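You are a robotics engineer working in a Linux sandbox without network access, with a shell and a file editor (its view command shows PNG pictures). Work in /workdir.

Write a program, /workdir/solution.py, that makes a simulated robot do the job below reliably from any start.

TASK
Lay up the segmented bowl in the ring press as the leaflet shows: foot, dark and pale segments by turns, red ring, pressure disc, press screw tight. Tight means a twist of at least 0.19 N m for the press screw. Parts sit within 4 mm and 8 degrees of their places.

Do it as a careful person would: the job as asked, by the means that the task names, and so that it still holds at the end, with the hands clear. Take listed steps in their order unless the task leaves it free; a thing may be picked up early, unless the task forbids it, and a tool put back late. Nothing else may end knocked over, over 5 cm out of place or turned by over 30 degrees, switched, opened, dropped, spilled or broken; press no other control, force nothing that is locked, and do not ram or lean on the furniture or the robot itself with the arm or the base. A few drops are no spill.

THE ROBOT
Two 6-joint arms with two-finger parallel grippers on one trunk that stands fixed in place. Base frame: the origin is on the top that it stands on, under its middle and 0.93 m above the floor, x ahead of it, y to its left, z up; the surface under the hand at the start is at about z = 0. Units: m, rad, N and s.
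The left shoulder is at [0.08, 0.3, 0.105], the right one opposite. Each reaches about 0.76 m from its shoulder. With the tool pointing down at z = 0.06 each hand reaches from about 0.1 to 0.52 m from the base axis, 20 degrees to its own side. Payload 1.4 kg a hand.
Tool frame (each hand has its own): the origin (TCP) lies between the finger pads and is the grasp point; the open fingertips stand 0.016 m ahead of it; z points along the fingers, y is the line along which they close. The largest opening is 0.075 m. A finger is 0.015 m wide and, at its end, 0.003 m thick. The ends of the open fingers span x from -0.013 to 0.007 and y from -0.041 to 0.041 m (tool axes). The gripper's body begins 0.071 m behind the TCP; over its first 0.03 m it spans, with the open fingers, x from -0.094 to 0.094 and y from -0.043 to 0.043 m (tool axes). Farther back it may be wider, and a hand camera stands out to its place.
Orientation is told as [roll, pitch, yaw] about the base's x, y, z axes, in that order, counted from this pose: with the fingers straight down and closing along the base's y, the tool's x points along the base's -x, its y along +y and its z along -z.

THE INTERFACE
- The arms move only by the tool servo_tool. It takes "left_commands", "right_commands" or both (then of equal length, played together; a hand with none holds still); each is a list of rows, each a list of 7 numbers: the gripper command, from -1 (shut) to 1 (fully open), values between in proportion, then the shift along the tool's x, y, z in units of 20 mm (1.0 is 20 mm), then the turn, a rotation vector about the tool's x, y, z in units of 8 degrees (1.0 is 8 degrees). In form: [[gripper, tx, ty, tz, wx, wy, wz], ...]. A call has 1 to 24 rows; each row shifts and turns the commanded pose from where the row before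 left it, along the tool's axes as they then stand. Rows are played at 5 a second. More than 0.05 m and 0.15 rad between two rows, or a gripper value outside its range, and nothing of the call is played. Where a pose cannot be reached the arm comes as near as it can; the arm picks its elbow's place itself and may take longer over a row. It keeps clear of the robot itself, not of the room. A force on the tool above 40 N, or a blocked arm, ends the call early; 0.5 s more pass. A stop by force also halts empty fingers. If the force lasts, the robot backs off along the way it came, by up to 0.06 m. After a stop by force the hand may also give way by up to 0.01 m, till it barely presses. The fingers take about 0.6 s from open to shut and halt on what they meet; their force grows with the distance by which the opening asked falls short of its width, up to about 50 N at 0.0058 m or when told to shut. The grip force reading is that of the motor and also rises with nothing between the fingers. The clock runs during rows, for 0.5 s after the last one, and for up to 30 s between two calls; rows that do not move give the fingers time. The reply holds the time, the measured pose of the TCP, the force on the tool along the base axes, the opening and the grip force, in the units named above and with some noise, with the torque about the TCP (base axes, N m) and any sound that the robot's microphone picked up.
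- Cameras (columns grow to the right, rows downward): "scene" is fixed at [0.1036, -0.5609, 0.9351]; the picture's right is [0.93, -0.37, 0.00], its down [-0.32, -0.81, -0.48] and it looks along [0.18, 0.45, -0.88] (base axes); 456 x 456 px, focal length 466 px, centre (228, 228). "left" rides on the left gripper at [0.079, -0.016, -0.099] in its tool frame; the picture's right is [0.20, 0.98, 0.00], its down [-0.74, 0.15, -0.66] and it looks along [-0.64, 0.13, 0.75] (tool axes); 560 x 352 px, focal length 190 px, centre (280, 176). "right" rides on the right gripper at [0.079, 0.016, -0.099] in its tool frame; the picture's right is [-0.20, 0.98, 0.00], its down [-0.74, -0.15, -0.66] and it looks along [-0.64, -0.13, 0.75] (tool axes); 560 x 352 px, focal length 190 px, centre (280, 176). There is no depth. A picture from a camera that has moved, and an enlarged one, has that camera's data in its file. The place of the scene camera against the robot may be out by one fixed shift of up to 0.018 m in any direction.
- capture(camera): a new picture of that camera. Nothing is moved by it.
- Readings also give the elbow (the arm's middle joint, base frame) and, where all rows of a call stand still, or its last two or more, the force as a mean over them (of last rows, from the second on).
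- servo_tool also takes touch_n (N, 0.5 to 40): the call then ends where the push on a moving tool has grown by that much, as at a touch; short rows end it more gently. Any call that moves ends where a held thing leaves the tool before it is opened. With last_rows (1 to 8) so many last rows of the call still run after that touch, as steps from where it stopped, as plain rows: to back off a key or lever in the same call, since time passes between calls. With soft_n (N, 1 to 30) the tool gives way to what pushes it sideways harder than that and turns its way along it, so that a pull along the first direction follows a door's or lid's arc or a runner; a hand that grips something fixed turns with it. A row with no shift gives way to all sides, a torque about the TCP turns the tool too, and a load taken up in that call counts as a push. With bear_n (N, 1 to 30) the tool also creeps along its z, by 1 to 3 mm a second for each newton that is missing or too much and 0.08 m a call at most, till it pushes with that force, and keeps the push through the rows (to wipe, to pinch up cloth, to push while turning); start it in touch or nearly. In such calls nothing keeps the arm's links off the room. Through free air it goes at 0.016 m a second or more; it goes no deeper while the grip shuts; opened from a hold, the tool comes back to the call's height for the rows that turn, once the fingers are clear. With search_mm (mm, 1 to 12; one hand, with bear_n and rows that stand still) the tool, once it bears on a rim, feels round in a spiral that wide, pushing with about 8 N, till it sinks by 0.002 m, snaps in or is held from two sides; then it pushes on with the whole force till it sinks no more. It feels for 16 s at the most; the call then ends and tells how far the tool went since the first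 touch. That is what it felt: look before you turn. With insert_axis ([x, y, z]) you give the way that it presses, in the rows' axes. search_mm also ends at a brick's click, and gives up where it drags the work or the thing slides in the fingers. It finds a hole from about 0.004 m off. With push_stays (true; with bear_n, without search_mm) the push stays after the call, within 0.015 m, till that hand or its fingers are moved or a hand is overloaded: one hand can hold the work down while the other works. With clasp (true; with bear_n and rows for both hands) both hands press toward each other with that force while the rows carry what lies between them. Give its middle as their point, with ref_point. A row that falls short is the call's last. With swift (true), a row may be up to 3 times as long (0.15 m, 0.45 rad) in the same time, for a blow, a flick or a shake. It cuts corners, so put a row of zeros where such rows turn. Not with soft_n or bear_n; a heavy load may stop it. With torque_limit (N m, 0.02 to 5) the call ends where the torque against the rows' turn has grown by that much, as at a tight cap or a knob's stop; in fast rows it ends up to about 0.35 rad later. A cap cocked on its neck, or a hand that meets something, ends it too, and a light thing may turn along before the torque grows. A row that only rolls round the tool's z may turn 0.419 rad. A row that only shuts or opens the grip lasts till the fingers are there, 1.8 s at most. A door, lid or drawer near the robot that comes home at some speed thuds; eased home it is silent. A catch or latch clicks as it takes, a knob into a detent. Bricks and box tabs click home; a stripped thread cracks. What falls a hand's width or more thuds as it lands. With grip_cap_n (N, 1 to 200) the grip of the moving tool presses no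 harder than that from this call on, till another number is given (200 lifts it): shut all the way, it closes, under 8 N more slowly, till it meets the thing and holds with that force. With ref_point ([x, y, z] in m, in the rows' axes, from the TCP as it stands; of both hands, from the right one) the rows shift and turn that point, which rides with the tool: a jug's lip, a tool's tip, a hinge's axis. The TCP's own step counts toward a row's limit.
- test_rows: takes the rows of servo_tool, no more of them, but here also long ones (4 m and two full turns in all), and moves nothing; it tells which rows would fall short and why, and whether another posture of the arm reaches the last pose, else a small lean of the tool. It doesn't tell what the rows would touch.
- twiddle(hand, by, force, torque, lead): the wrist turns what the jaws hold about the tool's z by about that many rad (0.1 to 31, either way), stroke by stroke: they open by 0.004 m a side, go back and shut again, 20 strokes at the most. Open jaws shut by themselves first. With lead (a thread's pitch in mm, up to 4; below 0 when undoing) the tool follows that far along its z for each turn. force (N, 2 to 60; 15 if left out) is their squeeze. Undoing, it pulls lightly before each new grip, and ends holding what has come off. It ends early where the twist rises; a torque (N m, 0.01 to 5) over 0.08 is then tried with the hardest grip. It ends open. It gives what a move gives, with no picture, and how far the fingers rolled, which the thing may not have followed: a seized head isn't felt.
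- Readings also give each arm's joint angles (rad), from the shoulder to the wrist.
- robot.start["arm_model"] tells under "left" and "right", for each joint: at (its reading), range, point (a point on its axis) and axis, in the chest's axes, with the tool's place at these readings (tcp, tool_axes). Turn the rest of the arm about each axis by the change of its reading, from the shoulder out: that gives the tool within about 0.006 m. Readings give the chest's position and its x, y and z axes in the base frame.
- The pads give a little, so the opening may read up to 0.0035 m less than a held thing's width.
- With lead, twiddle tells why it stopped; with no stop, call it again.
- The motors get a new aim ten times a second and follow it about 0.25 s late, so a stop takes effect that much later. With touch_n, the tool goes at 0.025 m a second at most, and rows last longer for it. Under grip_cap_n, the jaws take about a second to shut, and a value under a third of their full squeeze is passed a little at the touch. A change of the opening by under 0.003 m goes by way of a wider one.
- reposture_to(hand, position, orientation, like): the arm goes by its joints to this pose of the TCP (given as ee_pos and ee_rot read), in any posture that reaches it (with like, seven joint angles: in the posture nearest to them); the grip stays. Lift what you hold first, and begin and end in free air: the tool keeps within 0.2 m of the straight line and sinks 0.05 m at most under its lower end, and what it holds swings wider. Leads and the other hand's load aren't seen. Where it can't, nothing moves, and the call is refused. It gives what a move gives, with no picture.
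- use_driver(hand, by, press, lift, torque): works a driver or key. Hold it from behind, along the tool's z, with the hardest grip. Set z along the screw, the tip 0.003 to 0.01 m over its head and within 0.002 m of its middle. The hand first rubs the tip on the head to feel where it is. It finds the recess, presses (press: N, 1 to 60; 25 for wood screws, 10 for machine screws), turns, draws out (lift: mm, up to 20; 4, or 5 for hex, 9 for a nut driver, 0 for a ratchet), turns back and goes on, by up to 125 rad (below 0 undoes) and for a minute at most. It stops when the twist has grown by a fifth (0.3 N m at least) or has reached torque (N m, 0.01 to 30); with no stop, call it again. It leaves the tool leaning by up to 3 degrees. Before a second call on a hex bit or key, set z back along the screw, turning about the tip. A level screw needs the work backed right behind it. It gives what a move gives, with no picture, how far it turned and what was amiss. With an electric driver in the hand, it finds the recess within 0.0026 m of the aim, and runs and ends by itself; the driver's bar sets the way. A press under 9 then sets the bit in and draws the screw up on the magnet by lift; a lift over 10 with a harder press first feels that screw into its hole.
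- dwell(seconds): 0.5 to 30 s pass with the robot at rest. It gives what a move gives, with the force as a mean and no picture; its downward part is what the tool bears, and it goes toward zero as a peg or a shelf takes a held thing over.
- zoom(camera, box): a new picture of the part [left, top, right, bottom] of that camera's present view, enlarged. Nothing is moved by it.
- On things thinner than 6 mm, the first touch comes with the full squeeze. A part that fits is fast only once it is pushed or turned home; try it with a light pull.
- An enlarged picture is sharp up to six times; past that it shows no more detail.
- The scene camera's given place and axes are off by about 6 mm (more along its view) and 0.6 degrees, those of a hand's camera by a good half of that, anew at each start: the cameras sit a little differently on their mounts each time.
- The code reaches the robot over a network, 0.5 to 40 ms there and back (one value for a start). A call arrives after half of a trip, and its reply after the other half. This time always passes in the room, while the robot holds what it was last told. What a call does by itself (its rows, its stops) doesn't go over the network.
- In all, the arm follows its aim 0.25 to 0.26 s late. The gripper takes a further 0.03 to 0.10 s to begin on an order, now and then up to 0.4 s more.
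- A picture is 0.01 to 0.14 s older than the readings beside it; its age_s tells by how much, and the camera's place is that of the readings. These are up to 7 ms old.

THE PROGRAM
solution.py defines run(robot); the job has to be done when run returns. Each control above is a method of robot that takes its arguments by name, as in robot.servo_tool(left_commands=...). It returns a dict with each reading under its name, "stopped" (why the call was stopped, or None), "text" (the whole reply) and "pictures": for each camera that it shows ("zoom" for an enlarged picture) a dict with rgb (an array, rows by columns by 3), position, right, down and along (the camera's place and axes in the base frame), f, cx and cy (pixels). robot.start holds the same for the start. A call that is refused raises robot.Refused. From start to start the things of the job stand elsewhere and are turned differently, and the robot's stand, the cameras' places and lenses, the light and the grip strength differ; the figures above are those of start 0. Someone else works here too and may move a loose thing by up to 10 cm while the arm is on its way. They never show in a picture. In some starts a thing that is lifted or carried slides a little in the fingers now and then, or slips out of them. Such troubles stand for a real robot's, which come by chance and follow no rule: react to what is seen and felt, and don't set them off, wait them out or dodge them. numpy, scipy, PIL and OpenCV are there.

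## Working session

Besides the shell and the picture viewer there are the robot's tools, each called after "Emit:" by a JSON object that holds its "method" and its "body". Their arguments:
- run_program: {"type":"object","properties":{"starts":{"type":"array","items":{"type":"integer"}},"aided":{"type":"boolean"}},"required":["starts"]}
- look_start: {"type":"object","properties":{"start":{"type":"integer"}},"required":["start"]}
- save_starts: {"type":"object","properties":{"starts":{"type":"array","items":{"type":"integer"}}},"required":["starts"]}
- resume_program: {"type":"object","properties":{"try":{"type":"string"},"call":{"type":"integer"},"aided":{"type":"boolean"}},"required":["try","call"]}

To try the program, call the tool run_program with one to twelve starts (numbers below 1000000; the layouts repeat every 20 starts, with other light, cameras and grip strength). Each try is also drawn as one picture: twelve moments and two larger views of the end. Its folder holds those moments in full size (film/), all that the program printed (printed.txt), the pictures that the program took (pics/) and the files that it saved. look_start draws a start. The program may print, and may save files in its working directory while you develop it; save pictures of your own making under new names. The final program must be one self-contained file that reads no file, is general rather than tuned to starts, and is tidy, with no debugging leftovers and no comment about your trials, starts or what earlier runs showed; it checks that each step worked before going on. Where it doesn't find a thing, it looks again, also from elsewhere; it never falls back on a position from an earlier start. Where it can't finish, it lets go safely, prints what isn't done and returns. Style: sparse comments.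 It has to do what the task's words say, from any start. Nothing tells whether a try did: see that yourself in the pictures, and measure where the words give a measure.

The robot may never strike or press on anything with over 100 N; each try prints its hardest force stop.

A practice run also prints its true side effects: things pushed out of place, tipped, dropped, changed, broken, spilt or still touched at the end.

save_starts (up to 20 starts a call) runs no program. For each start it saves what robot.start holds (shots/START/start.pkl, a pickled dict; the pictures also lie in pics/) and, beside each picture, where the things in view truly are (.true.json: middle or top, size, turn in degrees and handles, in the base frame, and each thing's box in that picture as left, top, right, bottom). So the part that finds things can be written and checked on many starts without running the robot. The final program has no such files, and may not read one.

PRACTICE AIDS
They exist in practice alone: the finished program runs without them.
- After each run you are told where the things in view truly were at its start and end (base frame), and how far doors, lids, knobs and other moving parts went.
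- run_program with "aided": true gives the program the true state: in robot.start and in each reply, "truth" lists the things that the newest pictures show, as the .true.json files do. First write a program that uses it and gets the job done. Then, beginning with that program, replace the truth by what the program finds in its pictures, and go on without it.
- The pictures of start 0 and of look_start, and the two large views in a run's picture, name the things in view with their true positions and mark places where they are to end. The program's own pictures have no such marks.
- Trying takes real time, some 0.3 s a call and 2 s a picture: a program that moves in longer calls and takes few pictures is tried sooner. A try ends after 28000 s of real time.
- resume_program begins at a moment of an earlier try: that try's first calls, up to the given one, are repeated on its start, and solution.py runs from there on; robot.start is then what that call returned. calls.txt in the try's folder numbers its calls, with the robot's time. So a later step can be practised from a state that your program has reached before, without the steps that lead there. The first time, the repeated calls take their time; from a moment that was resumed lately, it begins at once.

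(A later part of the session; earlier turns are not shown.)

```bash
cd /workdir; cat src/g_job.py
```

```text
# ---------------------------------------------------------------- the job

WAY_IN = {WALNUT: 0.0055, MAPLE: 0.0055, RED: 0.008}
# A segment is laid this far ahead of its place, since the next ones tend to nudge it back.
LEEWAY = 0.0007
HUB_TOP = 2 * COURSE + PLATE + HUB
HUB_ZONE = slab(ngon(0.03, 8), HUB_TOP - HUB, HUB_TOP)
SHAFT = SCREW_TIP - SCREW_NECK
# The twist that the screw is drawn up to: well over the 0.19 N m asked for, as the reading includes friction.
TIGHT = 0.5


class Place:
    """Where a part belongs, in the press's frame."""

    def __init__(self, name, kind, layer, T):
        self.name, self.kind, self.layer, self.T = name, kind, layer, T
        self.part = self.doubted = None
        self.redone, self.tried = 0, collections.Counter()


def ring_place(kind, layer, angle, apothem):
    T = turn(z=(angle - 90) * DEG) @ shift(0, apothem, (layer - 0.5) * COURSE)
    return Place(f"{kind.name} segment at {angle} degrees", kind, layer, T)


def lay_up():
    order = (4, 5, 6, 7, 0, 1, 2, 3)
    return [Place("foot", FOOT, 0, shift(z=FOOT_THICK / 2)),
            *(ring_place(MAPLE if i % 2 else WALNUT, 1, 45 * i, 0.0455) for i in order),
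            *(ring_place(RED, 2, 45 * i + 22.5, 0.058) for i in order),
            Place("pressure disc", DISC, 3, shift(z=HUB_TOP - HUB / 2)),
            Place("press screw", SCREW, 4, shift(z=HUB_TOP + SCREW_NECK))]


class Job:
    def __init__(self, robot):
        self.robot = robot
        self.arms = [Arm(robot, "left"), Arm(robot, "right")]
        self.scene = Scene()
        self.planner = Planner(self.scene, self.arms)
        self.places = lay_up()
        self.outlooks = [(arm, q) for arm in self.arms for q in self.high_postures(arm)]
        self.tries = collections.Counter()
        self.tight = False

    # ------------------------------------------------------------ getting about

    @staticmethod
    def posture(arm, swing, reach, height, roll):
        way = rot(UP * swing)
        T = pose((*(arm.chain.base + way[:, 0] * reach)[:2], height), way @ rot(UP * roll) @ TOOL_DOWN)
        T, lean = arm.eased(T, 5 * DEG)
        return arm.inverse(T) if lean < 35 * DEG else None

    def high_postures(self, arm):
        grid = itertools.product(range(-80, 51, 16), (0.2, 0.28, 0.36), (-105, -55, 0, 55, 105))
        postures = [self.posture(arm, arm.sign * swing * DEG, reach, 0.18, roll * DEG) for swing, reach, roll in grid]
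        return [q for q in postures if q is not None and lowest(hand_bulk(75), arm.forward(q)) > 0.15
                and clearance(hand_bulk(75), arm.forward(q), STANDS) > 0.025]

    def park(self, arm):
        fixed = self.planner.obstacles(self.scene.parts)
        for swing in (18, 0, -12):
            q = self.posture(arm, arm.sign * swing * DEG, 0.2, 0.19, 0)
            if clearance(hand_bulk(75), arm.forward(q), fixed) > 0.015:
                break
        if abs(arm.q - q).max() > 12 * DEG:
            arm.swing(self.planner.route(arm, q))

    def travel(self, arm, q):
        for other in self.arms:
            if other is not arm:
                self.park(other)
        arm.local = np.eye(4)
        arm.swing(self.planner.route(arm, q))

    def travel_over(self, arm, T, height):
        arm.local = np.eye(4)
        over, lean = arm.over(T, height)
        if lean > 1:
            raise Trouble("out of reach")
        self.travel(arm, arm.inverse(over))

    def rise(self, arm, height, step=0.01):
        start = arm.tool
        if norm(start[:2, 3] - arm.chain.base[:2]) < 0.16 and height > 0.02:
            arm.line(arm.over(start, 0.02)[0], step)
        arm.line(arm.over(start, height)[0], step)

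    # ------------------------------------------------------------ looking

    def in_sight(self, arm, q, points):
        """How well the camera would see each of the points from a posture, from 0 to 1."""
        tool = arm.forward(q)
        camera = tool @ arm.mount
        local = apply(inv(camera), points)
        far = np.linalg.norm(local, axis=1)
        seen = (abs(local[:, 0]) < 1.25 * local[:, 2]) & (abs(local[:, 1]) < 0.75 * local[:, 2])
        seen &= camera[2, 3] - points[:, 2] > 0.5 * far
        seen[seen] = ~hand_shape(75).hides(arm.mount[:3, 3], apply(inv(tool), points[seen]), 0.008)
        return seen * np.clip((0.55 - far) / 0.25, 0, 1)

    def usable_outlooks(self):
        fixed = self.planner.obstacles(self.scene.parts)
        return [(arm, q) for arm, q in self.outlooks if clearance(hand_bulk(75), arm.forward(q), fixed) > 0.015]

    def explore(self, points, wish, tries):
        """Goes from outlook to outlook, each time to where most of the wished-for points show."""
        outlooks = self.usable_outlooks()
        sight = np.array([self.in_sight(arm, q, points) for arm, q in outlooks])
        for _ in range(tries):
            effort = np.array([1 + 0.25 * abs(q - arm.q).max() for arm, q in outlooks])
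            best = np.argmax(sight @ wish / effort)
            wish = wish * (1 - 0.9 * sight[best])
            sight[best] = 0
            arm, q = outlooks[best]
            self.travel(arm, q)
            yield arm

    def find_press(self):
        points = box((0.3, 0.4), np.arange(-0.3, 0.31, 0.05), (PRESS_TOP,))
        for arm in self.explore(points, np.exp(-(points[:, 1] / 0.2) ** 2), 12):
            view = arm.look()
            arm.find_fingers(view)
            if self.scene.sight_press(arm, view):
                return
        raise Trouble("the press is not to be found")

    def calibrate(self, arm):
        """Looks at the press from postures that differ as much as they can."""
        rim = apply(self.scene.press, slab(ngon(0.07, 8), 0, 0.01))
        postures = [q for other, q in self.usable_outlooks() if other is arm]
        sight = np.array([self.in_sight(arm, q, rim).mean() for q in postures])
        for _ in range(9):
            if len(arm.sightings) >= 5 and len(arm.mounts) >= 3:
                return
            new = [min((norm((q - old) * (2, 2, 2, 2, 2, 0.6)) for old, *_ in arm.sightings), default=1)
                   for q in postures]
            best = np.argmax(sight * np.minimum(new, 1.5))
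            sight[best] = 0
            self.travel(arm, postures[best])
            arm.find_fingers(arm.look())
            self.scene.sight_press(arm, arm.look(apply(self.scene.press, PRESS.corners), 2.5))
        if len(arm.sightings) < 3:
            raise Trouble(f"the {arm.side} hand cannot make out the press")

    def settle_frame(self):
        """Puts the press where the two arms, taken together, saw it."""
        named = np.array([arm.chain.base for arm in self.arms])
        found = np.array([apply(arm.stand, arm.chain.base) for arm in self.arms])
        named_across, found_across = named[0] - named[1], found[0] - found[1]
        change = turn(z=math.atan2(named_across[1], named_across[0]) - math.atan2(found_across[1], found_across[0]))
        change[:2, 3] = (named.mean(axis=0) - apply(change, found.mean(axis=0)))[:2]
        self.scene.press = change @ self.scene.press
        for arm in self.arms:
            arm.sightings = [(q, self.scene.press, seen, weight) for q, _, seen, weight in arm.sightings]
            for _ in range(3):
                arm.set_error(arm.error + arm.error_step())
            arm.narrow_range()

    def missing(self):
        return [kind for kind in KINDS if len(self.scene.of_kind(kind)) < kind.count]

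    def survey(self, done, near=None):
        """Looks the table over until `done()`; later rounds look closer."""
        cells = self.scene.cells[::3, ::3].reshape(-1, 3)
        cells = cells[(abs(cells[:, 1] - self.scene.press[1, 3]) < 0.52) & (cells[:, 0] > 0.12) & (cells[:, 0] < 0.57)]
        wish = np.ones(len(cells)) if near is None else 0.03 + np.exp(-np.linalg.norm(cells - near, axis=1) / 0.08)
        for count, arm in enumerate(self.explore(cells, wish, 22)):
            self.scene.observe(arm.look())
            for x, y in itertools.product((-0.6, 0.6), (-0.4, 0.4)) if count >= 8 else ():
                quarter = box((x - 0.8, x + 0.8), (y - 0.5, y + 0.5), (1,))
                self.scene.observe(arm.look(apply(arm.tool @ arm.mount, quarter)))
            if done():
                return True
        return False

    def look_again(self, parts):
        """Looks at loose parts from other sides, and forgets those that no picture bears out."""
        for part in parts:
            part.seen = None
        for arm in self.explore(np.array([part.T[:3, 3] for part in parts]), np.ones(len(parts)), 3):
            self.scene.observe(arm.look())
        self.scene.parts = [part for part in self.scene.parts if part not in parts or part.seen]

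    def take_stock(self):
        """Finds the parts. The screw may stand tall in the hands' way, so one picture of it is not trusted."""
        self.survey(lambda: not self.missing())
        if SCREW not in self.missing():
            self.look_again(self.scene.of_kind(SCREW))
            if SCREW in self.missing():
                self.survey(lambda: SCREW not in self.missing())
        note("screw", [(millis(part.T), part.score) for part in self.scene.of_kind(SCREW)])  # dev

    def look_at_hold(self, arm, landmark=False):
        """Measures how the held part sits in the fingers. Returns whether the press, if asked for, was sighted."""
        part, scene = arm.held, self.scene
        zone, sight = (HUB_ZONE, scene.sight_disc) if part.kind is SCREW else (PRESS.corners, scene.sight_press)
        points = apply(arm.tool @ arm.hold, part.kind.shape.corners)
        view = arm.look(np.vstack([points, apply(scene.press, zone)]) if landmark else points)
        part.T = arm.tool @ arm.hold
        view.hand = [(hand_shape(round(arm.width * 1000)), arm.tool)]
        others = scene.items(part.T, [part])
        axes = arm.hold[:3, :3].T
        fit = Fit(view, part.kind.shape, part.T, spread((2, 1, 2), (1.5, 3, 1.5), axes), others, reaches=(9, 4, 3))
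        if fit.score < 0.55:
            for pitch in (0, -15, 15, -30, 30):
                guess = arm.tool @ shift(z=0.008) @ turn(y=pitch * DEG) @ shift(z=-0.008) @ arm.hold
                other = Fit(view, part.kind.shape, guess, spread((5, 1, 5), (2, 8, 2), axes), others, (24, 9, 4, 3))
                fit = other if other.score > fit.score + 0.03 else fit
        note("hold", view.number, fit.score, fit.cover, millis(inv(part.T) @ fit.T), "gap", arm.gap)  # dev
        if apart(part.T, fit.T) > 0.002 or norm(rotvec(inv(part.T) @ fit.T)) > 4 * DEG: note("SLID", view.number, fit.score, millis(inv(part.T) @ fit.T))  # dev
        if fit.cover > 0.5:
            part.T, part.seen, part.score = fit.T, view, fit.score
            arm.hold = inv(arm.tool) @ part.T
        sighted = not landmark or sight(arm, view)
        record(view, self.scene)  # dev
        if fit.cover <= 0.5:
            raise Trouble("the held part cannot be made out")
        return sighted

    # ------------------------------------------------------------ taking and setting down

    def approach(self, move):
        """Brings the open hand over the part, following the part if it has been moved."""
        arm, part, grip = move.arm, move.part, move.grip
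        for _ in range(4):
            if not self.planner.pick_cost(arm, part, grip) or not arm.clears_body(part.T @ grip.way_in):
                raise Trouble("the part lies otherwise than thought")
            arm.opening, before = self.planner.opening(part, part.T, grip)[0], part.T
            self.travel_over(arm, part.T @ grip.way_in, 0.045)
            view = arm.look()
            self.scene.observe(view)
            if part not in self.scene.parts or part.seen is not view:
                if part in self.scene.parts and part.failures > 1:
                    self.look_again([part])
                raise Trouble("the part is not where it was")
            if apart(before, part.T) < 0.012 and norm(rotvec(inv(before) @ part.T)) < 12 * DEG:
                return

    def pick(self, move):
        arm, part, grip = move.arm, move.part, move.grip
        part.failures += 1
        part.bad_grips.add((arm, grip))
        self.approach(move)
        up = part.T[:3, 2] if tilt_of(part.T) < 50 * DEG else UP
        for height in (0.02, 0):
            found = self.planner.opening(part, part.T, grip)
            if not found:
                raise Trouble("no room for the fingers")
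            arm.opening = found[0]
            if not height:
                arm.settle(pose(up * 0.02) @ part.T @ grip.way_in, (0.003, 0.0015, 0.005), 3)
            target = arm.eased(pose(up * height) @ part.T @ grip.way_in, 0.5 * DEG)[0]
            if arm.line(target, 0.01 if height else 0.006) or apart(arm.tool, target) > 0.007:
                note("blocked", millis(inv(target) @ arm.tool), arm.force)  # dev
                raise Trouble("the hand met something")
            view = arm.look(apply(part.T, part.kind.shape.corners * 1.3))
            fit = Fit(view, part.kind.shape, part.T, spread(2, 2), self.scene.items(part.T, [part]), reaches=(14, 5, 3))
            note("near", view.number, fit.score, fit.cover, millis(inv(part.T) @ fit.T))  # dev
            if fit.cover < 0.55:
                raise Trouble("the part is not where it was")
            part.T = fit.T
            record(view, self.scene)  # dev
        arm.settle(part.T @ grip.way_in, (0.002, 0.0012, 0.0015), 3)
        note("grasp off", millis(inv(part.T @ grip.way_in) @ arm.tool))  # dev
        arm.grip(0)
        if not grip.width - 0.008 < arm.gap < grip.width + 0.003:
            note("gap", arm.gap, grip.width)  # dev
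            arm.grip(found[0])
            raise Trouble("the grip is not as wide as the part")
        arm.held, arm.hold, arm.width, arm.way, arm.origin = part, inv(grip.G), arm.gap + 0.001, grip, part.T
        part.bad_grips.clear()
        self.rise(arm, part.lift, 0.008)
        self.check_grip(arm)
        self.look_at_hold(arm)
        note("in hand", millis(grip.G @ arm.hold))  # dev

    @staticmethod
    def check_grip(arm):
        if arm.has_lost_hold:
            raise Trouble("the part has slipped out")

    def carry(self, arm, T, step=0.008, **options):
        """Moves the held part in a straight line to T."""
        stopped = arm.line(arm.eased(T @ inv(arm.hold), 0.5 * DEG)[0], step, **options)
        self.check_grip(arm)
        arm.held.T = arm.tool @ arm.hold
        return stopped

    def release(self, arm, opening):
        arm.let_go(opening)
        if abs(arm.tool[2, 1]) > 0.5:
            arm.line(arm.eased(arm.tool @ shift(z=-0.03), 0.5 * DEG)[0], 0.005)
        self.rise(arm, 0.03, 0.006)

    def set_down(self, arm, T):
        """Sets the held part down on the mat."""
        part = arm.held
        self.travel_over(arm, T @ inv(arm.hold), 0.04)
        self.check_grip(arm)
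        with contextlib.suppress(Trouble):
            self.look_at_hold(arm)
        self.scene.observe(arm.look(), part)
< truncated lines 306-440 >
    def inspect(self, arm):
        """Measures the parts that have been laid. Returns how far they are off, by place."""
        view = arm.look(apply(self.scene.press, PRESS.corners))
        misses = {}
        if self.scene.sight_press(arm, view):
            filled = [place for place in self.places if place.part and place.kind is not SCREW]
            misses = {place: self.measure(view, place) for place in filled if place.layer >= filled[-1].layer - 1}
        record(view, self.scene)  # dev
        return {place: miss for place, miss in misses.items() if miss is not None}

    def audit(self):
        """Looks the top layer over from several sides. Parts that are not in their places count as loose again."""
        filled = [place for place in self.places if place.part]
        misses = {place: [] for place in filled if place.layer == filled[-1].layer < 4}

        def share(place):
            """The part's error as a share of what is allowed."""
            miss = np.mean(misses[place], axis=0) if misses[place] else np.ones(6)
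            return max(norm(miss[:3]) / 0.004, norm(miss[3:]) / (8 * DEG))

        points = np.array([place.part.T[:3, 3] for place in misses])
        for arm in self.explore(points, np.ones(len(points)), 5) if misses else ():
            for place, miss in self.inspect(arm).items():
                misses.get(place, []).append(miss)
            self.scene.observe(arm.look())
            if all(share(place) < min(0.75, 0.45 + 0.1 * len(misses[place])) for place in misses):
                return
        for place in misses:
            if share(place) > 0.75 + 0.07 * place.redone:
                note("LOOSENED", place.name, share(place))  # dev
                place.doubted, place.part = place.part, None
                place.doubted.goal, place.doubted.score = None, 0.0
                place.redone += 1

    # ------------------------------------------------------------ the press screw

    @property
    def hub(self):
        return self.places[-2].part.T[:3, 3]

    def hub_mouth(self):
        return self.hub + UP * HUB / 2

    def bush_mouth(self):
        return apply(self.scene.press, UP * (BUSH + 0.003))

    def feel_down(self, arm, mouth, enough):
        """Lowers the held screw's tip into the hole at `mouth()`, trying nearer and farther if it lands on the rim."""
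        def over(height):
            return pose(mouth() + along * offset + UP * (height + SCREW_TIP), upright)

        upright = rot(UP * yaw_of(arm.held.T))
        along = unit(np.r_[(mouth() - (arm.tool @ arm.mount)[:3, 3])[:2], 0])
        for offset in (-0.0003, -0.0022, 0.0016, -0.004, 0.0034):
            self.carry(arm, over(0.006), 0.006)
            for _ in range(2):
                self.steer(arm, over(0.004), (0.0007, 0.0007, 0.002), 1)
            self.carry(arm, over(-0.007), 0.003, learn=0)
            self.look_at_hold(arm, True)
            note("tip", millis(inv(pose(mouth(), upright)) @ arm.held.T @ shift(z=-SCREW_TIP)))  # dev
            if arm.held.T[2, 3] < over(-enough)[2, 3]:
                return
            self.carry(arm, shift(z=0.005) @ arm.held.T, 0.003)
        raise Trouble("the screw does not go in")

    def insert(self, arm, place):
        """Leads the screw through the hub until its tip stands on the thread of the bush."""
        self.over_place(arm, place, (0, 0, SHAFT + 0.005))
        self.feel_down(arm, self.hub_mouth, 0.004)
        self.feel_down(arm, self.bush_mouth, 0)
        arm.held.goal, place.part = place, arm.held

    def insert_anew(self, arm):
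        """Measures where the screw has dragged the disc, and sets its tip on the bush once more."""
        screw = arm.held
        self.release(arm, 0.065)
        for other in self.explore(self.hub[None], np.ones(1), 3):
            self.inspect(other)
            screw.T = pose((*self.hub[:2], screw.T[2, 3]), screw.T[:3, :3])
        self.take_knob(arm)
        self.feel_down(arm, self.bush_mouth, 0)

    def swivel(self, arm, angle, sink=0.0, step=7 * DEG, **options):
        """Turns the hand about the screw's axis."""
        axis, count = pose(self.hub), math.ceil(abs(angle) / step + 1e-6)
        start = inv(axis) @ shift(z=-sink) @ arm.tool
        path = [arm.inverse(axis @ turn(z=angle * (i + 1) / count) @ start) for i in range(count)]
        if not arm.chain.reaches(path):
            raise Trouble("out of reach")
        return arm.follow(path, 0, **options)

    def knob_grips(self, arm):
        """Tool poses on the knob that the arm can take, by the angle from its own heading."""
        out = self.hub - arm.chain.base
        knob = pose((*self.hub[:2], self.places[-1].part.T[2, 3]), rot(UP * math.atan2(out[1], out[0])))
        return lambda angle: knob @ knob_grip(angle, 40 * DEG), yaw_of(knob)

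    def look_at_screw(self, arm):
        disc, screw = (place.part for place in self.places[-2:])
        view = arm.look(np.vstack([apply(screw.T, SCREW.body.corners), apply(self.scene.press, HUB_ZONE)]))
        sighted = self.scene.sight_disc(arm, view)
        in_hub = pose((*disc.T[:2, 3], screw.T[2, 3]), rot(UP * yaw_of(screw.T)))
        fit = Fit(view, SCREW.shape, in_hub, spread((1, 1, 1.5), (0.5, 0.5, 5)), self.scene.items(in_hub, [screw]))
        note("knob", view.number, fit.score, fit.cover, millis(inv(self.scene.press) @ fit.T))  # dev
        record(view, self.scene)  # dev
        if not sighted or fit.cover < 0.45:
            raise Trouble("the knob cannot be made out")
        screw.T = fit.T

    def take_knob(self, arm):
        """Grips the knob anew, as far round to the left as the arm can. Returns how far it can then turn it."""
        screw = self.places[-1].part
        if arm.held:
            arm.let_go(0.062)
        tool_at, heading = self.knob_grips(arm)
        angles = [angle for angle in np.arange(-58, 69, 3) * DEG if arm.margin(tool_at(angle)) > 3 * DEG]
        if len(angles) < 24:
            raise Trouble("out of reach")
        start = angles[-1] - (angles[-1] + heading - yaw_of(screw.T)) % (60 * DEG)
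        if apart(arm.tool, screw.T) < 0.015:
            now = math.atan2(-arm.tool[0, 1], arm.tool[1, 1])
            self.swivel(arm, wrap(heading + start - now), step=20 * DEG, swift=True)
        else:
            arm.opening = 0.062
            self.travel_over(arm, tool_at(start), 0.03)
            self.look_at_screw(arm)
            arm.line(tool_at(start), 0.008)
        self.look_at_screw(arm)
        arm.settle(self.knob_grips(arm)[0](start), (0.002, 0.0012, 0.0015), 3)
        arm.grip(0)
        if not 0.036 < arm.gap < 0.052:
            arm.grip(0.062)
            raise Trouble("the grip is not as wide as the knob")
        arm.held, arm.hold, arm.width = screw, inv(arm.tool) @ screw.T, 0.04
        return min(start - angles[0], 123 * DEG)

    def draw_up(self, arm):
        """Turns the seated screw on in small steps until the twist is there."""
        room, twists = self.take_knob(arm), []
        while len(twists) * 4 * DEG < min(room, 40 * DEG):
            self.swivel(arm, -4 * DEG, step=2 * DEG)
            twists.append(arm.torque[2])
            if len(twists) >= 3 and np.mean(twists[-2:]) > TIGHT:
                break
        note("twists", twists)  # dev
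        return len(twists) >= 3 and np.mean(twists[-2:]) > TIGHT

    def wind_down(self, arm):
        """Winds the screw down stroke by stroke, watching it sink, and draws it up. Returns whether the thread took."""
        place, heights = self.places[-1], []
        if arm.held:
            self.swivel(arm, -30 * DEG, 0.002, torque_limit=0.3)
        for _ in range(60):
            room = self.take_knob(arm)
            heights.append((place.part.T - self.scene.press @ place.T)[2, 3])
            if len(heights) >= 7 and heights[-1] > 0.006 and heights[-7] - heights[-1] < 0.0008:
                return False
            stopped = self.swivel(arm, -room, 0.003, torque_limit=0.3)
            note("stroke", room / DEG, heights[-1] * 1000, arm.torque, arm.gap)  # dev
            if stopped and self.draw_up(arm):
                return True
        raise Trouble("the screw does not come tight")

    def tighten(self):
        place = self.places[-1]
        screw = place.part
        arm = min(self.arms, key=lambda arm: (not arm.held, norm(arm.chain.base - self.hub)))
        for attempt in range(3):
            if attempt:
                note("ANEW", self.robot.count)  # dev
                self.insert_anew(arm)
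            if self.wind_down(arm):
                self.tight = (screw.T - self.scene.press @ place.T)[2, 3] < 0.0035
                self.release(arm, 0.065)
                if not self.tight:
                    raise Trouble("the screw binds before it bears on the disc")
                return
        screw.goal = place.part = None
        raise Trouble("the thread does not take")

    # ------------------------------------------------------------ the whole job

    def in_press(self, part):
        return part.goal is None and part.T[2, 3] > PRESS_TOP and norm((part.T - self.scene.press)[:2, 3]) < 0.1

    def free_hands(self):
        """Gets the hands empty and clear after something went wrong. Returns where a part was lost, if one was."""
        lost = None
        for arm in self.arms:
            part = arm.held
            if part and part.goal:
                self.release(arm, arm.width + 0.02)
            elif part and arm.has_lost_hold:
                self.scene.parts.remove(part)
                arm.held, lost = None, part
                arm.grip(arm.width + 0.006)
            if arm.held or arm.tool[2, 3] < 0.06 or apart(arm.tool, self.scene.press) < 0.12:
                in_hub = arm.held and part.kind is SCREW and self.in_press(part)
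                self.rise(arm, max(0.01, PRESS_TOP + HUB_TOP + 0.115 - part.T[2, 3]) if in_hub else 0.04)
            if arm.held:
                spots = self.planner.spots(part, arm.tool[:3, 3])
                T = self.planner.any_stop(arm, part, arm.way, inv(arm.hold), spots)
                self.set_down(arm, arm.origin if T is None else T)
        return lost

    def recover(self):
        at_press = any(apart(arm.tool, self.scene.press) < 0.2 for arm in self.arms)
        lost = self.free_hands()
        if lost:
            note("LOST", lost.kind.name, millis(lost.T))  # dev
            self.survey(lambda: lost.kind not in self.missing(), lost.T[:3, 3])
        if lost or at_press:
            self.audit()

    def next_move(self, place):
        """What to do toward filling a place: clear the press, fetch a part, or make room to get at one."""
        loose = [part for part in self.scene.parts if part.goal is None and part.kind is not BLOCK]
        strays = [part for part in loose if self.in_press(part)]
        wanted = [part for part in strays or loose if part.kind is place.kind]
        move = self.planner.plan(wanted, self.goals(place), place.tried) if wanted else None
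        if move is None and strays:
            move = self.planner.aside(self.planner.picks(strays, spare=True))
        if move is None and not strays and any(part.failures > 1 for part in wanted):
            near = [part for part in loose
                    if part not in wanted and any(apart(part.T, other.T) < 0.09 for other in wanted)]
            move = self.planner.aside(self.planner.picks(near, spare=True))
        return move, strays or wanted

    def advance(self, place):
        """Makes one move toward filling a place."""
        move, parts = self.next_move(place)
        if not parts:
            note("SEARCH", place.name)  # dev
            found = self.survey(lambda: any(part.goal is None for part in self.scene.of_kind(place.kind)))
            if not found and place.doubted:
                # It is nowhere else, so it still lies in its place.
                place.part, place.doubted.goal = place.doubted, place
                self.scene.parts.append(place.part)
            elif not found:
                self.tries[place] += 6
                raise Trouble("no such part is to be found")
        elif move is None:
            note("NO MOVE", place.name, [millis(part.T) for part in parts])  # dev
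            for part in parts:
                part.failures += 1
            self.look_again(parts)
        else:
            note("MOVE", self.robot.t, self.robot.count, place.name, move.arm.side, millis(move.part.T), (move.part.kind.grips + move.part.kind.spares).index(move.grip), move.cost, move.stop is not None and millis(move.stop))  # dev
            self.pick(move)
            place.doubted = None
            place.tried[move.arm, move.grip] += move.stop is None
            if move.stop is not None:
                self.set_down(move.arm, move.stop)
            elif place.kind is SCREW:
                self.insert(move.arm, place)
            else:
                self.lay(move.arm, place)
                if all(other.part for other in self.places if other.layer == place.layer):
                    self.audit()

    def prepare(self):
        for arm in self.arms:
            arm.opening = OPEN
            arm.swing([arm.q - (0, 16 * DEG, 0, 0, 0, 0)])
        self.find_press()
        for arm in self.arms:
            self.calibrate(arm)
        self.settle_frame()
        self.take_stock()
        note("press", millis(self.scene.press), "missing", [kind.name for kind in self.missing()], len(self.scene.parts))  # dev

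    def work(self):
        """Fills the places in their order and tightens the screw, with a limited number of tries for each."""
        troubled = False
        while not self.tight:
            place = next((place for place in self.places if place.part is None), None)
            self.tries[place] += 1
            if self.tries[place] > (40 if place else 10):
                return
            if not troubled and not any(arm.held for arm in self.arms): checkpoint(self)  # dev
            try:
                if troubled:
                    self.recover()
                    troubled = False
                elif place:
                    self.advance(place)
                else:
                    self.tighten()
            except (Trouble, self.robot.Refused) as trouble:
                print(f"{place.name if place else 'tightening'}: {trouble}")
                note("TROUBLE", self.robot.count, trouble)  # dev
                troubled = True

    def finish(self):
        """Leaves the hands empty and clear, and tells what is not done."""
        for _ in range(3):
            with contextlib.suppress(Trouble, self.robot.Refused):
                self.free_hands()
                for arm in self.arms:
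                    self.park(arm)
                break
        undone = [place.name for place in self.places if place.part is None] + ["tightening"] * (not self.tight)
        print("Not done: " + ", ".join(undone) if undone else "The bowl is laid up and the press screw is tight.")
```

```bash
cd /workdir; cat src/e_scene.py; cat src/f_plan.py
```

```text
# ---------------------------------------------------------------- what is known of the table

WORK_AREA = np.array([(0.09, -0.75), (0.575, 0.65)])
RAYS = ngon(math.cos(math.pi / 24), 24)
FLIP = turn(y=math.pi)


class Part:
    def __init__(self, kind, T):
        self.kind, self.T = kind, T
        self.goal = None
        self.score = 0.0
        self.seen = None
        self.failures = 0
        self.bad_grips = set()

    @property
    def item(self):
        return self.kind.shape, self.T

    @property
    def lift(self):
        return self.kind.lift if tilt_of(self.T) < 45 * DEG else 0.03

    def take(self, fit, view):
        upside_down = self.kind.two_sided and fit.T[2, 2] < -0.3
        T = fit.T @ FLIP if upside_down else fit.T
        twist = yaw_of(inv(self.T) @ T)
        self.T, self.score, self.seen = T @ turn(z=wrap(twist, self.kind.symmetry) - twist), fit.score, view


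def apart(A, B):
    return norm(A[:3, 3] - B[:3, 3])


def match_outline(view, kind, centres, lengths, cut, ground):
    """Poses of a kind whose outline fits rays cast from candidate centres in a blob, best first."""
    middle = centres.mean(axis=0)
    places = np.array([view.on_plane(middle, ground + z) for z in kind.heights])
    corners = np.einsum("hij,kj->hki", kind.rotations, kind.body.corners) + places[:, None]
    support = ((view.project(corners) - middle) @ RAYS.T).max(axis=1)
    reach = (support[:, None] / np.maximum(RAYS @ RAYS.T, 1e-3)).min(axis=2)
    millimetre = 1e-3 * view.f / norm(places[0] - view.camera[:3, 3])
    miss = ((lengths[:, None] - reach[None]) / (1.5 * millimetre + 0.7)).astype(np.float32)
    cost = np.where(miss > 0, np.minimum(miss ** 2, 2.5), np.minimum(miss ** 2, 9) * ~cut[:, None]).mean(axis=2)
    best = cost.argmin(axis=0)
    cost = cost.min(axis=0) + 0.15 * (kind.tilts > 0.1)
    found = []
    for h in np.argsort(cost)[:40]:
        R = kind.rotations[h]
        if cost[h] < 2.0 and all(np.trace(R.T @ T[:3, :3]) < 1 + 2 * math.cos(22 * DEG) for _, T in found):
            found.append((cost[h], pose(view.on_plane(centres[best[h]], ground + kind.heights[h]), R)))
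    return found


class Scene:
    def __init__(self):
        self.press = None
        self.parts = []
        xs, ys = (np.arange(low, high, 0.01) for low, high in WORK_AREA.T)
        self.cells = np.stack(np.meshgrid(xs, ys, [MAT_TOP], indexing="ij"), axis=-1)[:, :, 0]
        self.mat = np.zeros(self.cells.shape[:2], bool)

    def items(self, near=None, but=()):
        found = [part.item for part in self.parts if part not in but]
        if self.press is not None:
            found.append((PRESS, self.press))
        return [(shape, T) for shape, T in found if near is None or apart(T, near) < 0.2]

    def of_kind(self, kind):
        return [part for part in self.parts if part.kind is kind]

    def in_work_area(self, point):
        inside = ((point[:2] > WORK_AREA[0]) & (point[:2] < WORK_AREA[1])).all()
        return inside and (self.press is None or abs(point[1] - self.press[1, 3]) < 0.58)

    def fence_guesses(self, view):
        """Poses of the press that the blue of its fence suggests."""
        points = view.on_plane(np.argwhere(view.mask("fence"))[:, ::-1], PRESS_TOP + 0.004)
        points = points[((points[:, :2] > WORK_AREA[0]) & (points[:, :2] < WORK_AREA[1])).all(axis=1), :2]
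        if len(points) < 60:
            return []
        points = points[::max(1, len(points) // 400)]
        centres = (points[::4, None] + 0.067 * RAYS).reshape(-1, 2)
        off = abs(np.linalg.norm(centres[:, None] - points, axis=2) - 0.067)
        centre = centres[np.exp(-(off / 0.007) ** 2).sum(axis=1).argmax()]
        return [pose((*centre, PRESS_TOP), rot(UP * yaw * DEG)) for yaw in (0, 11, -11, 22)]

    def landmark(self, held):
        """The press and what may hide it. A held disc hides so much that the red ring then counts as part of it."""
        ring = [part for part in self.of_kind(RED) if part.goal and held and held.kind is DISC]
        shape = Shape(PRESS.material).join(PRESS, np.eye(4)) if ring else PRESS
        for part in ring:
            shape.join(RED.shape, inv(self.press) @ part.T)
        return shape, [part.item for part in self.parts if part not in ring]

    def sight_press(self, arm, view):
        """Finds the press in the picture, and from it the camera's true pose."""
        shape, others = self.landmark(arm.held)
        fits = []
        if len(arm.sightings) >= 3:
            fits.append(Fit(view, shape, self.press, spread(2, 1), others))
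        if not fits or fits[0].cover < 0.6:
            for guess in self.fence_guesses(view):
                rough = Fit(view, PRESS, guess, spread(5, 3), others, reaches=(18, 9, 4))
                fits.append(Fit(view, PRESS, rough.T, spread(8, 5), others, reaches=(7, 4, 3)))
        least = 100 if len(arm.sightings) < 6 else 50
        fit = max(fits, key=lambda fit: fit.score * (fit.count > least), default=None)
        note("press", view.number, fit and (fit.score, fit.cover, fit.count))  # dev
        if fit is None or fit.count <= least or fit.cover < 0.5:
            return False
        if self.press is None:
            self.press = pose((*fit.T[:2, 3], PRESS_TOP), rot(UP * wrap(yaw_of(fit.T), 45 * DEG)))
        twist = yaw_of(inv(self.press) @ fit.T)
        back = turn(z=wrap(twist, 45 * DEG) - twist)
        found, axes = fit.T @ back, np.kron(np.eye(2), back[:3, :3])
        if len(arm.sightings) >= 6 and (apart(found, self.press) > 0.008 or abs(wrap(twist, 45 * DEG)) > 3 * DEG):
            if fit.cover < 0.7 or fit.count < 150:
                return False
            self.move_press(pose((*found[:2, 3], PRESS_TOP), rot(UP * yaw_of(found))))
        note("press off", millis(inv(self.press) @ found))  # dev
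        before = view.camera
        arm.calibrate(self.press, inv(before) @ found, axes.T @ fit.covariance @ axes)
        view.camera = arm.tool @ arm.mount
        view.hand = [(shape, arm.tool) for shape, _ in view.hand]
        if arm.held:
            arm.held.T = view.camera @ inv(before) @ arm.held.T
        return True

    def sight_disc(self, arm, view):
        """Takes the camera's true pose from the laid disc, which hides the press from above."""
        disc = next(part for part in self.of_kind(DISC) if part.goal)
        screws = [screw.item for screw in self.of_kind(SCREW)]
        fit = Fit(view, DISC.shape, disc.T, spread(2.5, 0.4), screws)
        for aside in box((-0.006, 0, 0.006), (-0.006, 0, 0.006), (-0.004, 0.004)) if fit.cover < 0.82 else ():
            other = Fit(view, DISC.shape, pose(aside) @ disc.T, spread(3, 0.7), screws)
            fit = other if other.score > fit.score + 0.03 else fit
        note("disc", view.number, fit.score, fit.cover, fit.count, millis(inv(disc.T) @ fit.T))  # dev
        if fit.count < 30 or fit.cover < 0.65:
            return False
        if arm.held and not np.allclose(arm.local, np.eye(4)):
            # Once the screw touches the disc, it drags it along.
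            in_hub = arm.held.T[2, 3] - SCREW_TIP < disc.T[2, 3] + HUB / 2 - 0.001
            if in_hub or norm((fit.T - disc.T)[:2, 3]) > 0.0025:
                disc.T = pose((*fit.T[:2, 3], disc.T[2, 3]), disc.T[:3, :3])
                note("DISC MOVED" if not in_hub else "drag", millis(inv(self.press) @ disc.T))  # dev
        change = disc.T @ inv(fit.T)
        arm.local, view.camera = change @ arm.local, change @ view.camera
        view.hand = [(shape, arm.tool) for shape, _ in view.hand]
        if arm.held:
            arm.held.T = change @ arm.held.T
        return True

    def move_press(self, T):
        note("PRESS MOVED", millis(inv(self.press) @ T))  # dev
        for part in self.parts:
            if part.goal is not None:
                part.T = T @ inv(self.press) @ part.T
        self.press = T

    def showing(self, view, part):
        """The share of a part that the picture should show."""
        corners = part.kind.body.corners
        points = apply(part.T, 0.75 * corners + 0.25 * corners.mean(axis=0))
        local = apply(inv(view.camera), points)
        clear = view.inside(view.pixels(local), 6) & (local[:, 2] > 0.03)
        if clear.any():
            top = apply(part.T, corners)[:, 2].max()
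            eye = view.camera[:3, 3]
            rise = np.clip((top - points[:, 2]) / np.maximum(eye[2] - points[:, 2], 0.01), 0, 0.5)
            clear &= ~hidden_by(view, points + rise[:, None] * (eye - points), self.items(part.T, [part]))
        return clear.mean()

    def is_gone(self, view, part):
        """Whether the part's place shows little of its colour that other parts do not account for."""
        rivals = [other for other in self.of_kind(part.kind) if other is not part and other.score >= part.score - 0.1]
        if part.kind.count == 1 and not rivals:
            return False
        own = view.outline([(part.kind.body, part.T)]) & ~view.outline(view.hand)
        others = view.outline([other.item for other in self.parts if other.seen is view or other.goal], 2)
        return (view.mask(part.kind.shape.material) & own & ~others).sum() < 0.3 * own.sum()

    def observe(self, view, held=None):
        """Updates the loose parts that the picture shows, drops those that are gone and adds new ones."""
        doubtful = {}
        for part in [part for part in self.parts if part is not held and part.goal is None]:
            if view.f / apart(part.T, view.camera) < 450 or self.showing(view, part) < 0.7:
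                continue
            fit = Fit(view, part.kind.shape, part.T, spread(3, 3), self.items(part.T, [part]))
            if self.convincing(view, part.kind, fit):
                part.take(fit, view)
            if part.seen is not view or fit.score < 0.62:
                doubtful[part] = fit.score if part.seen is view else 0.0
        for material in ("red", "walnut", "foot", "hub", "maple"):
            self.detect(view, material, doubtful)
        self.find_screw_in_block(view)
        self.detect(view, "black", doubtful)
        for part in doubtful:
            if part in self.parts and part.seen is not view and self.is_gone(view, part):
                note("gone", view.number, part.kind.name, millis(part.T))  # dev
                self.parts.remove(part)
        self.map_mat(view)
        record(view, self)  # dev

    def convincing(self, view, kind, fit):
        least = {DISC: 0.48, SCREW: np.clip(1.18 - fit.cover, 0.36, 0.48)}.get(kind, 0.42)
        if fit.score < least or fit.cover < 0.62 or not self.in_work_area(apply(fit.T, kind.shape.corners).mean(0)):
            return False
        hand = view.outline(view.hand)
        inner = view.outline([(kind.body, fit.T)], -1) & ~hand
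        if kind is DISC:
            plate = view.rgb[view.outline([(kind.shape, fit.T)], -1) & ~hand & ~inner]
            if not len(plate) or np.median(view.likeness(plate, "pale")) < 0.3:
                return False
        low = apply(fit.T, kind.shape.corners)[:, 2].min()
        high = 0.105 if self.press is not None and apart(fit.T, self.press) < 0.16 else 0.045
        return inner.any() and view.mask(kind.shape.material)[inner].mean() > 0.6 and -0.02 < low < high

    @staticmethod
    def in_full_view(view, kind, fit):
        """Whether enough of a new find shows to tell it from scraps of other things."""
        if kind is SCREW and tilt_of(fit.T) > 45 * DEG and unit((view.camera - fit.T)[:3, 3]) @ fit.T[:3, 2] > 0.8:
            return False
        points = apply(fit.T, kind.shape.corners)
        clear = view.inside(view.project(points)) & ~hidden_by(view, points, ())
        return clear.mean() >= (0.7 if kind in (DISC, SCREW) else 0.5)

    def find_screw_in_block(self, view):
        for block in self.of_kind(BLOCK):
            if block.seen is view and not any(apart(screw.T, block.T) < 0.1 for screw in self.of_kind(SCREW)):
                guesses = [block.T @ shift(z=0.077) @ turn(z=yaw * DEG) for yaw in (0, 20, 40)]
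                fit = max((Fit(view, SCREW.shape, T, spread(3, (3, 3, 10)), self.items(T)) for T in guesses),
                          key=lambda fit: fit.score)
                if self.convincing(view, SCREW, fit) and self.in_full_view(view, SCREW, fit):
                    self.admit(view, SCREW, fit, {})

    def detect(self, view, material, doubtful):
        known = [part.item for part in self.parts if part not in doubtful]
        if material != "hub":
            known += [part.item for part in doubtful if part.kind is DISC]
        covered = view.outline(view.hand + known, 2)
        contours, _ = cv2.findContours((view.mask(material) & ~covered).astype(np.uint8), cv2.RETR_EXTERNAL,
                                       cv2.CHAIN_APPROX_NONE)
        blobs = cv2.drawContours(np.zeros(covered.shape, np.uint8), contours, -1, 1, -1) * ~covered
        depth = cv2.distanceTransform(np.pad(blobs, 1), cv2.DIST_L2, 5)[1:-1, 1:-1]
        rows, columns = np.nonzero(depth > 3)
        size = np.zeros(len(rows))
        for height, beyond in ((0.11, 0), (0.03, 0.03)) if material == "black" else ((0.03, 0),):
            ground = view.on_plane(np.c_[columns, rows], height)
            within = ((ground[:, :2] > WORK_AREA[0]) & (ground[:, :2] < WORK_AREA[1] + (beyond, 0))).all(axis=1)
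            size[within] = (depth[rows, columns] * np.linalg.norm(ground - view.camera[:3, 3], axis=1) / view.f)[within]
        left = size > 0.007 + 0.002 * (material != "black")
        for _ in range(16):
            if not left.any():
                break
            peak = np.argmax(size * left)
            seed, radius = np.array([columns[peak], rows[peak]]), depth[rows[peak], columns[peak]]
            left &= np.hypot(columns - seed[0], rows - seed[1]) > 1.2 * radius
            found = self.identify(view, material, np.where(covered, 2, blobs), seed, radius, doubtful)
            if found:
                kind, fit = found
                taken = view.outline([(kind.shape, fit.T)], 2)
                covered |= taken
                left &= ~taken[rows, columns]
                self.admit(view, kind, fit, doubtful)

    def identify(self, view, material, blobs, seed, radius, doubtful):
        """The kind and pose that best explain the blob round a seed pixel."""
        grid = np.linspace(-0.6, 0.6, 7) * radius
        centres = seed + box(grid, grid)
        steps = np.linspace(0, 4 * radius, 64)
        spots = np.round(centres[:, None, None] + RAYS[None, :, None] * steps[:, None]).astype(int) + 1
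        state = np.pad(blobs, 1, constant_values=2)[np.clip(spots[..., 1], 0, view.size[1] + 1),
                                                    np.clip(spots[..., 0], 0, view.size[0] + 1)]
        state[..., -1] = 0
        ends = (state != 1).argmax(axis=2)
        cut = np.take_along_axis(state, ends[..., None], 2)[..., 0] == 2
        if cut.mean() > 0.45:
            return None
        grounds = [0.0]
        if self.press is not None and norm(view.on_plane(seed, 0.07)[:2] - self.press[:2, 3]) < 0.11:
            grounds += [PRESS_TOP - MAT_TOP + layer * COURSE for layer in range(3)]
        best, best_score = None, 0.0
        for kind in KINDS:
            if kind.shape.material != material:
                continue
            guesses = [guess for ground in grounds for guess in
                       match_outline(view, kind, centres, steps[ends] - steps[1] / 2, cut, ground)]
            guesses = [T for _, T in sorted(guesses, key=lambda guess: guess[0])[:14 if kind is SCREW else 6]]
            root, reaches = spread(4, 3 if kind in (DISC, BLOCK) else 6), (12, 5, 3)
            guesses = [(T, root, reaches) for T in guesses]
            if kind is SCREW:
                # Shadows blur the black knob's outline, so it is also tried upright and, if missing, lying every way.
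                missing = all(doubtful.get(screw, 1.0) < 0.3 for screw in self.of_kind(SCREW))
                poses = [pose(view.on_plane(seed, z), R) for R, z in zip(kind.rotations, kind.heights)]
                if missing:
                    guesses = [(T, spread(6, 6), (18, 8, 3)) for T in [guess[0] for guess in guesses] + poses[4:]]
                guesses += [(T, spread((8, 8, 2), (2, 2, 8)), (18, 8, 3)) for T in poses[:4]]
            for T, root, reaches in guesses:
                others = self.items(T, list(doubtful))
                fit = Fit(view, kind.shape, T, root, others, reaches)
                if kind is SCREW and fit.cover > 0.55:
                    fit = Fit(view, kind.shape, fit.T, spread(3, (3, 3, 12)), others)
                score = fit.score - 0.04 * (8 * DEG < tilt_of(fit.T) < 70 * DEG)
                if score > best_score and self.convincing(view, kind, fit) and self.in_full_view(view, kind, fit):
                    best, best_score = (kind, fit), score
                if best_score > 0.78:
                    return best
        return best

    def admit(self, view, kind, fit, doubtful):
        """Takes a find in, unless a better one stands against it."""
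        def standing(part):
            if part in doubtful:
                return max(doubtful[part], part.score - (0.25 if part.kind is kind else 0.1))
            return 1.0 if part.seen is view and part in rivals else part.score - 0.05

        rivals = [part for part in self.parts if part.goal is None and (
            apart(part.T, fit.T) < 0.022 or clearance(kind.body, fit.T, [(part.kind.body, part.T)]) < -0.008)]
        if any(standing(part) > fit.score for part in rivals + self.of_kind(kind) * (kind.count == 1)):
            return
        part = next((part for part in rivals if part.kind is kind), None) or Part(kind, fit.T)
        note("found", view.number, kind.name, millis(fit.T), fit.score, len(rivals))  # dev
        if kind.count == 1:
            rivals += [other for other in self.of_kind(kind) if other.goal is None and other.score < fit.score - 0.1]
        self.parts = [other for other in self.parts if other not in rivals] + [part]
        doubtful.pop(part, None)
        part.take(fit, view)

    def map_mat(self, view):
        local = apply(inv(view.camera), self.cells)
        pixels = view.pixels(local)
        seen = view.inside(pixels) & (local[..., 2] > 0.05)
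        self.mat |= seen & (view.likeness(view.sample(pixels), "mat") > 0.5)
# ---------------------------------------------------------------- planning

class Move:
    """Who takes which part how, and where it goes (None: to its goal)."""

    def __init__(self, cost, arm, part, grip, stop=None):
        self.cost, self.arm, self.part, self.grip, self.stop = cost, arm, part, grip, stop

    def possible(self):
        return self.arm.clears_body(self.part.T @ self.grip.way_in)

    def to(self, stop, cost):
        return Move(cost, self.arm, self.part, self.grip, stop)


def first_possible(moves, count):
    return list(itertools.islice((move for move in moves if move.possible), count))


class Planner:
    def __init__(self, scene, arms):
        self.scene, self.arms = scene, arms

    def obstacles(self, but=()):
        fixed = [] if self.scene.press is None else [(shape, self.scene.press) for shape in KEEP_OUT]
        return self.scene.items(but=but) + fixed

    def reach_cost(self, arm, tool, rise=0.03, spare=2.5 * DEG):
        """How awkward a tool pose is for an arm that also has to rise from it; None if out of reach."""
        if tool[2, 2] > -0.42 or arm.sign * tool[1, 3] < -0.16:
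            return None
        margin = min(arm.margin(tool), arm.margin(shift(z=max(rise / 2, rise - 0.015)) @ tool))
        if margin < spare or arm.margin(shift(z=rise) @ tool) < spare - 6.5 * DEG:
            return None
        reach = norm(tool[:2, 3] - arm.chain.base[:2])
        return (6 * DEG / margin) ** 1.5 + (reach / 0.5) ** 6 + (0.1 / reach) ** 4

    def room_cost(self, tool, T, part, gap):
        """How tight it is for the hand at a part that rests at T; None if too tight."""
        hand = hand_bulk(round(gap * 1000))
        others = self.obstacles([part])
        room = min(lowest(hand, tool) - lowest(part.kind.shape, T), clearance(hand, tool, others))
        if room > 0.0005:
            room = min(room, clearance(hand, shift(z=0.02) @ tool, others))
        return None if room < 0.0005 else 0.004 / (room + 0.001)

    def opening(self, part, T, grip):
        """The widest useful opening for taking a part at T, and what it costs; None if the hand has no room."""
        for extra, penalty in ((0.013, 0), (0.009, 0.5), (0.006, 1.5)):
            gap = min(OPEN, grip.width + extra)
            cost = self.room_cost(T @ grip.way_in, T, part, gap)
            if cost is not None and (cost < 1.2 or extra < 0.01):
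                return gap, cost + penalty
        return None

    def pick_cost(self, arm, part, grip):
        cost = self.reach_cost(arm, part.T @ grip.way_in, part.lift)
        found = None if cost is None else self.opening(part, part.T, grip)
        return found and cost + found[1] + grip.cost

    def picks(self, parts, spare=False):
        """The ways to take up one of the parts, cheapest first."""
        moves = []
        for part, arm in itertools.product(parts, self.arms):
            for grip in part.kind.grips + part.kind.spares * spare:
                cost = self.pick_cost(arm, part, grip)
                if cost:
                    moves.append(Move(cost + 2 * part.failures + 8 * ((arm, grip) in part.bad_grips), arm, part, grip))
        return sorted(moves, key=lambda move: move.cost)

    def best_goal(self, arm, part, goals, G, width, spare=2.5 * DEG):
        """The cheapest of the goal poses for a part held by G, with its cost; None if there is none."""
        costs = [(self.reach_cost(arm, T @ G, part.kind.rise, spare), i) for i, T in enumerate(goals)]
        for cost, i in sorted(pair for pair in costs if pair[0] is not None)[:4]:
            if self.room_cost(goals[i] @ G, goals[i], part, width + 0.005) is not None:
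                return goals[i], cost
        return None

    def spots(self, part, near):
        """Free, flat places on the mat where a part can be set down, nearest first."""
        radius = np.linalg.norm(part.kind.shape.corners - part.kind.shape.corners.mean(axis=0), axis=1).max()
        radius = min(radius, 0.068)
        cells = int(radius / 0.01) + 1
        flat = cv2.blur(self.scene.mat.astype(np.float32), (2 * cells + 1,) * 2, borderType=cv2.BORDER_CONSTANT)
        closed = cv2.morphologyEx(self.scene.mat.astype(np.uint8), cv2.MORPH_CLOSE, np.ones((7, 7)))
        level = cv2.erode(closed, np.ones((2 * cells + 1,) * 2), borderValue=0) * (flat > 0.4)
        spots = self.scene.cells[::2, ::2][level[::2, ::2] > 0]
        spots = spots[np.argsort(np.linalg.norm(spots[:, :2] - near[:2], axis=1))]
        others, pillar = self.obstacles([part]), Shape().solid(slab(ngon(radius, 8), 0, 0.04))
        return list(itertools.islice((spot for spot in spots if clearance(pillar, pose(spot), others) > 0.006), 60))

    @staticmethod
    def stops(kind, spots, rests):
        """The poses of a part that rests on one of the spots, turned like one of `rests` but for its heading."""
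        poses = []
        for rest, yaw in itertools.product(rests, range(0, 360, 30)):
            R = rot(UP * yaw * DEG) @ rest
            corners = kind.shape.corners @ R.T
            foot = np.r_[(corners.min(axis=0) + corners.max(axis=0))[:2] / 2, corners[:, 2].min()]
            poses.append(pose(-foot, R))
        return [pose(spot) @ T for spot in spots for T in poses]

    def plan(self, parts, goals, tried):
        """The next move that brings one of the parts to a goal, or nearer to it; grips tried there cost more."""
        finishes = {}
        for arm, grip in itertools.product(self.arms, parts[0].kind.grips):
            found = grip.final and self.best_goal(arm, parts[0], goals, grip.G, grip.width)
            if found:
                finishes[arm, grip] = found[1] + grip.cost + 2 * tried[arm, grip]
        direct = [move.to(None, move.cost + finishes[move.arm, move.grip])
                  for move in self.picks(parts) if (move.arm, move.grip) in finishes]
        best = next((move for move in sorted(direct, key=lambda move: move.cost) if move.possible), None)
        if best is None or best.cost > 6:
            picks = self.picks(parts, spare=True)
            indirect = self.by_way_of_stop(picks, finishes, np.array([0.29, 0.6 * goals[0][1, 3]]))
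            if indirect and (best is None or indirect.cost + 2.5 < best.cost):
                best = indirect
            if best is None:
                best = self.aside(picks)
        return best

    def by_way_of_stop(self, picks, finishes, near):
        """A move to a place on the mat from which another grip reaches the goal."""
        picks = first_possible((move for move in picks if not move.grip.rests), 24)
        if not picks:
            return None
        part = picks[0].part
        rest = max(part.kind.rests, key=lambda R: R[2] @ part.T[2, :3])
        finishes = sorted((((arm, grip), cost) for (arm, grip), cost in finishes.items()
                           if abs(rest[2] @ grip.G[:3, 1]) < 0.2 and rest[2] @ grip.G[:3, 2] < 0),
                          key=lambda item: item[1])[:90]
        onward = []
        for T in self.stops(part.kind, self.spots(part, near)[::2], [rest]):
            costs = [(self.reach_cost(arm, T @ grip.G), cost, i) for i, ((arm, grip), cost) in enumerate(finishes)]
            costs = [(reach + cost, i) for reach, cost, i in costs if reach is not None]
            onward += [(cost, T, finishes[i][0]) for cost, i in sorted(costs)[:2]]
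        onward.sort(key=lambda option: option[0])
        options = []
        for (cost, T, finish), move in itertools.product(onward[:400], picks):
            reach = self.reach_cost(move.arm, T @ move.grip.G)
            if reach is not None:
                options.append((cost + move.cost + reach, T, move, finish))
        options.sort(key=lambda option: option[0])
        best = None
        for cost, T, move, (arm, grip) in options[:200]:
            if best and cost + 0.6 > best.cost:
                break
            leave = self.room_cost(T @ move.grip.G, T, move.part, move.grip.width + 0.01)
            take = leave and self.opening(move.part, T, grip)
            if take and (best is None or cost + leave + take[1] < best.cost):
                if move.arm.clears_body(T @ move.grip.G) and arm.clears_body(T @ grip.G):
                    best = move.to(T, cost + leave + take[1])
        return best

    def aside(self, picks):
        """A move that takes a part to some other free place on the mat."""
        for move in first_possible(picks, 12):
            here = move.part.T[:3, 3]
            spots = self.spots(move.part, (here + move.arm.chain.base + (0.5, 0, 0)) / 2.5)
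            T = self.any_stop(move.arm, move.part, move.grip, move.grip.G, [s for s in spots if norm(s - here) > 0.06])
            if T is not None:
                return move.to(T, move.cost)
        return None

    def any_stop(self, arm, part, grip, G, spots):
        """A pose on one of the spots in which the arm can leave a part that it holds by G."""
        stops = self.stops(part.kind, spots, grip.rests or part.kind.rests)
        costs = [(self.reach_cost(arm, T @ G), i) for i, T in enumerate(stops)]
        for _, i in sorted((cost + 2 * i / len(stops), i) for cost, i in costs if cost is not None)[:150]:
            tool = stops[i] @ G
            if self.room_cost(tool, stops[i], part, grip.width + 0.01) is not None and arm.clears_body(tool):
                return stops[i]
        return None

    def route(self, arm, goal):
        """Joint positions by way of which the arm gets to `goal` high enough over everything."""
        others = self.obstacles([arm.held]) + STANDS
        others += [(hand_bulk(75), other.tool) for other in self.arms if other is not arm]
        moving = [(hand_bulk(round(max(arm.gap, arm.opening) * 1000)), np.eye(4))]
        if arm.held:
            moving.append((arm.held.kind.shape, arm.hold))

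        def room(q):
            tool = arm.forward(q)
            return min(min(clearance(shape, tool @ T, others), lowest(shape, tool @ T) - 2 * MAT_TOP)
                       for shape, T in moving)

        def raised(q, height):
            for _ in range(20):
                if arm.forward(q)[2, 3] < height:
                    q = q - 2 * DEG * np.eye(6)[1 if q[1] > 0 else 2]
            return q

        def lifted(q, height):
            tool = arm.forward(q)
            over, lean = arm.over(tool, height - tool[2, 3])
            return arm.inverse(over) if tool[2, 3] < height and lean < 1 else q

        ends = np.array([room(arm.q), room(goal)])
        best = None
        for height, up in itertools.product((0, 0.09, 0.11, 0.14, 0.17, 0.21, 0.25, 0.3), (raised, lifted)):
            corners = [arm.q, up(arm.q, height), up(goal, height), goal]
            path = np.vstack([np.linspace(a, b, 1 + math.ceil(abs(b - a).max() / (6 * DEG) + apart(
                arm.forward(a), arm.forward(b)) / 0.03), endpoint=False) for a, b in zip(corners, corners[1:])])
            worst = FAR
            for q in path:
                gone = np.array([abs(q - end).max() for end in (arm.q, goal)])
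                worst = min(worst, room(q) - min(0.018, *(ends - 0.002 + 0.02 * gone)))
                if best and worst < best[0]:
                    break
            if best is None or worst > best[0] + 0.002:
                best = worst, corners[1:]
            if worst >= 0:
                break
        note("route" if best[0] > -0.004 else "TIGHT route", height, best[0], ends)  # dev
        return best[1]
```

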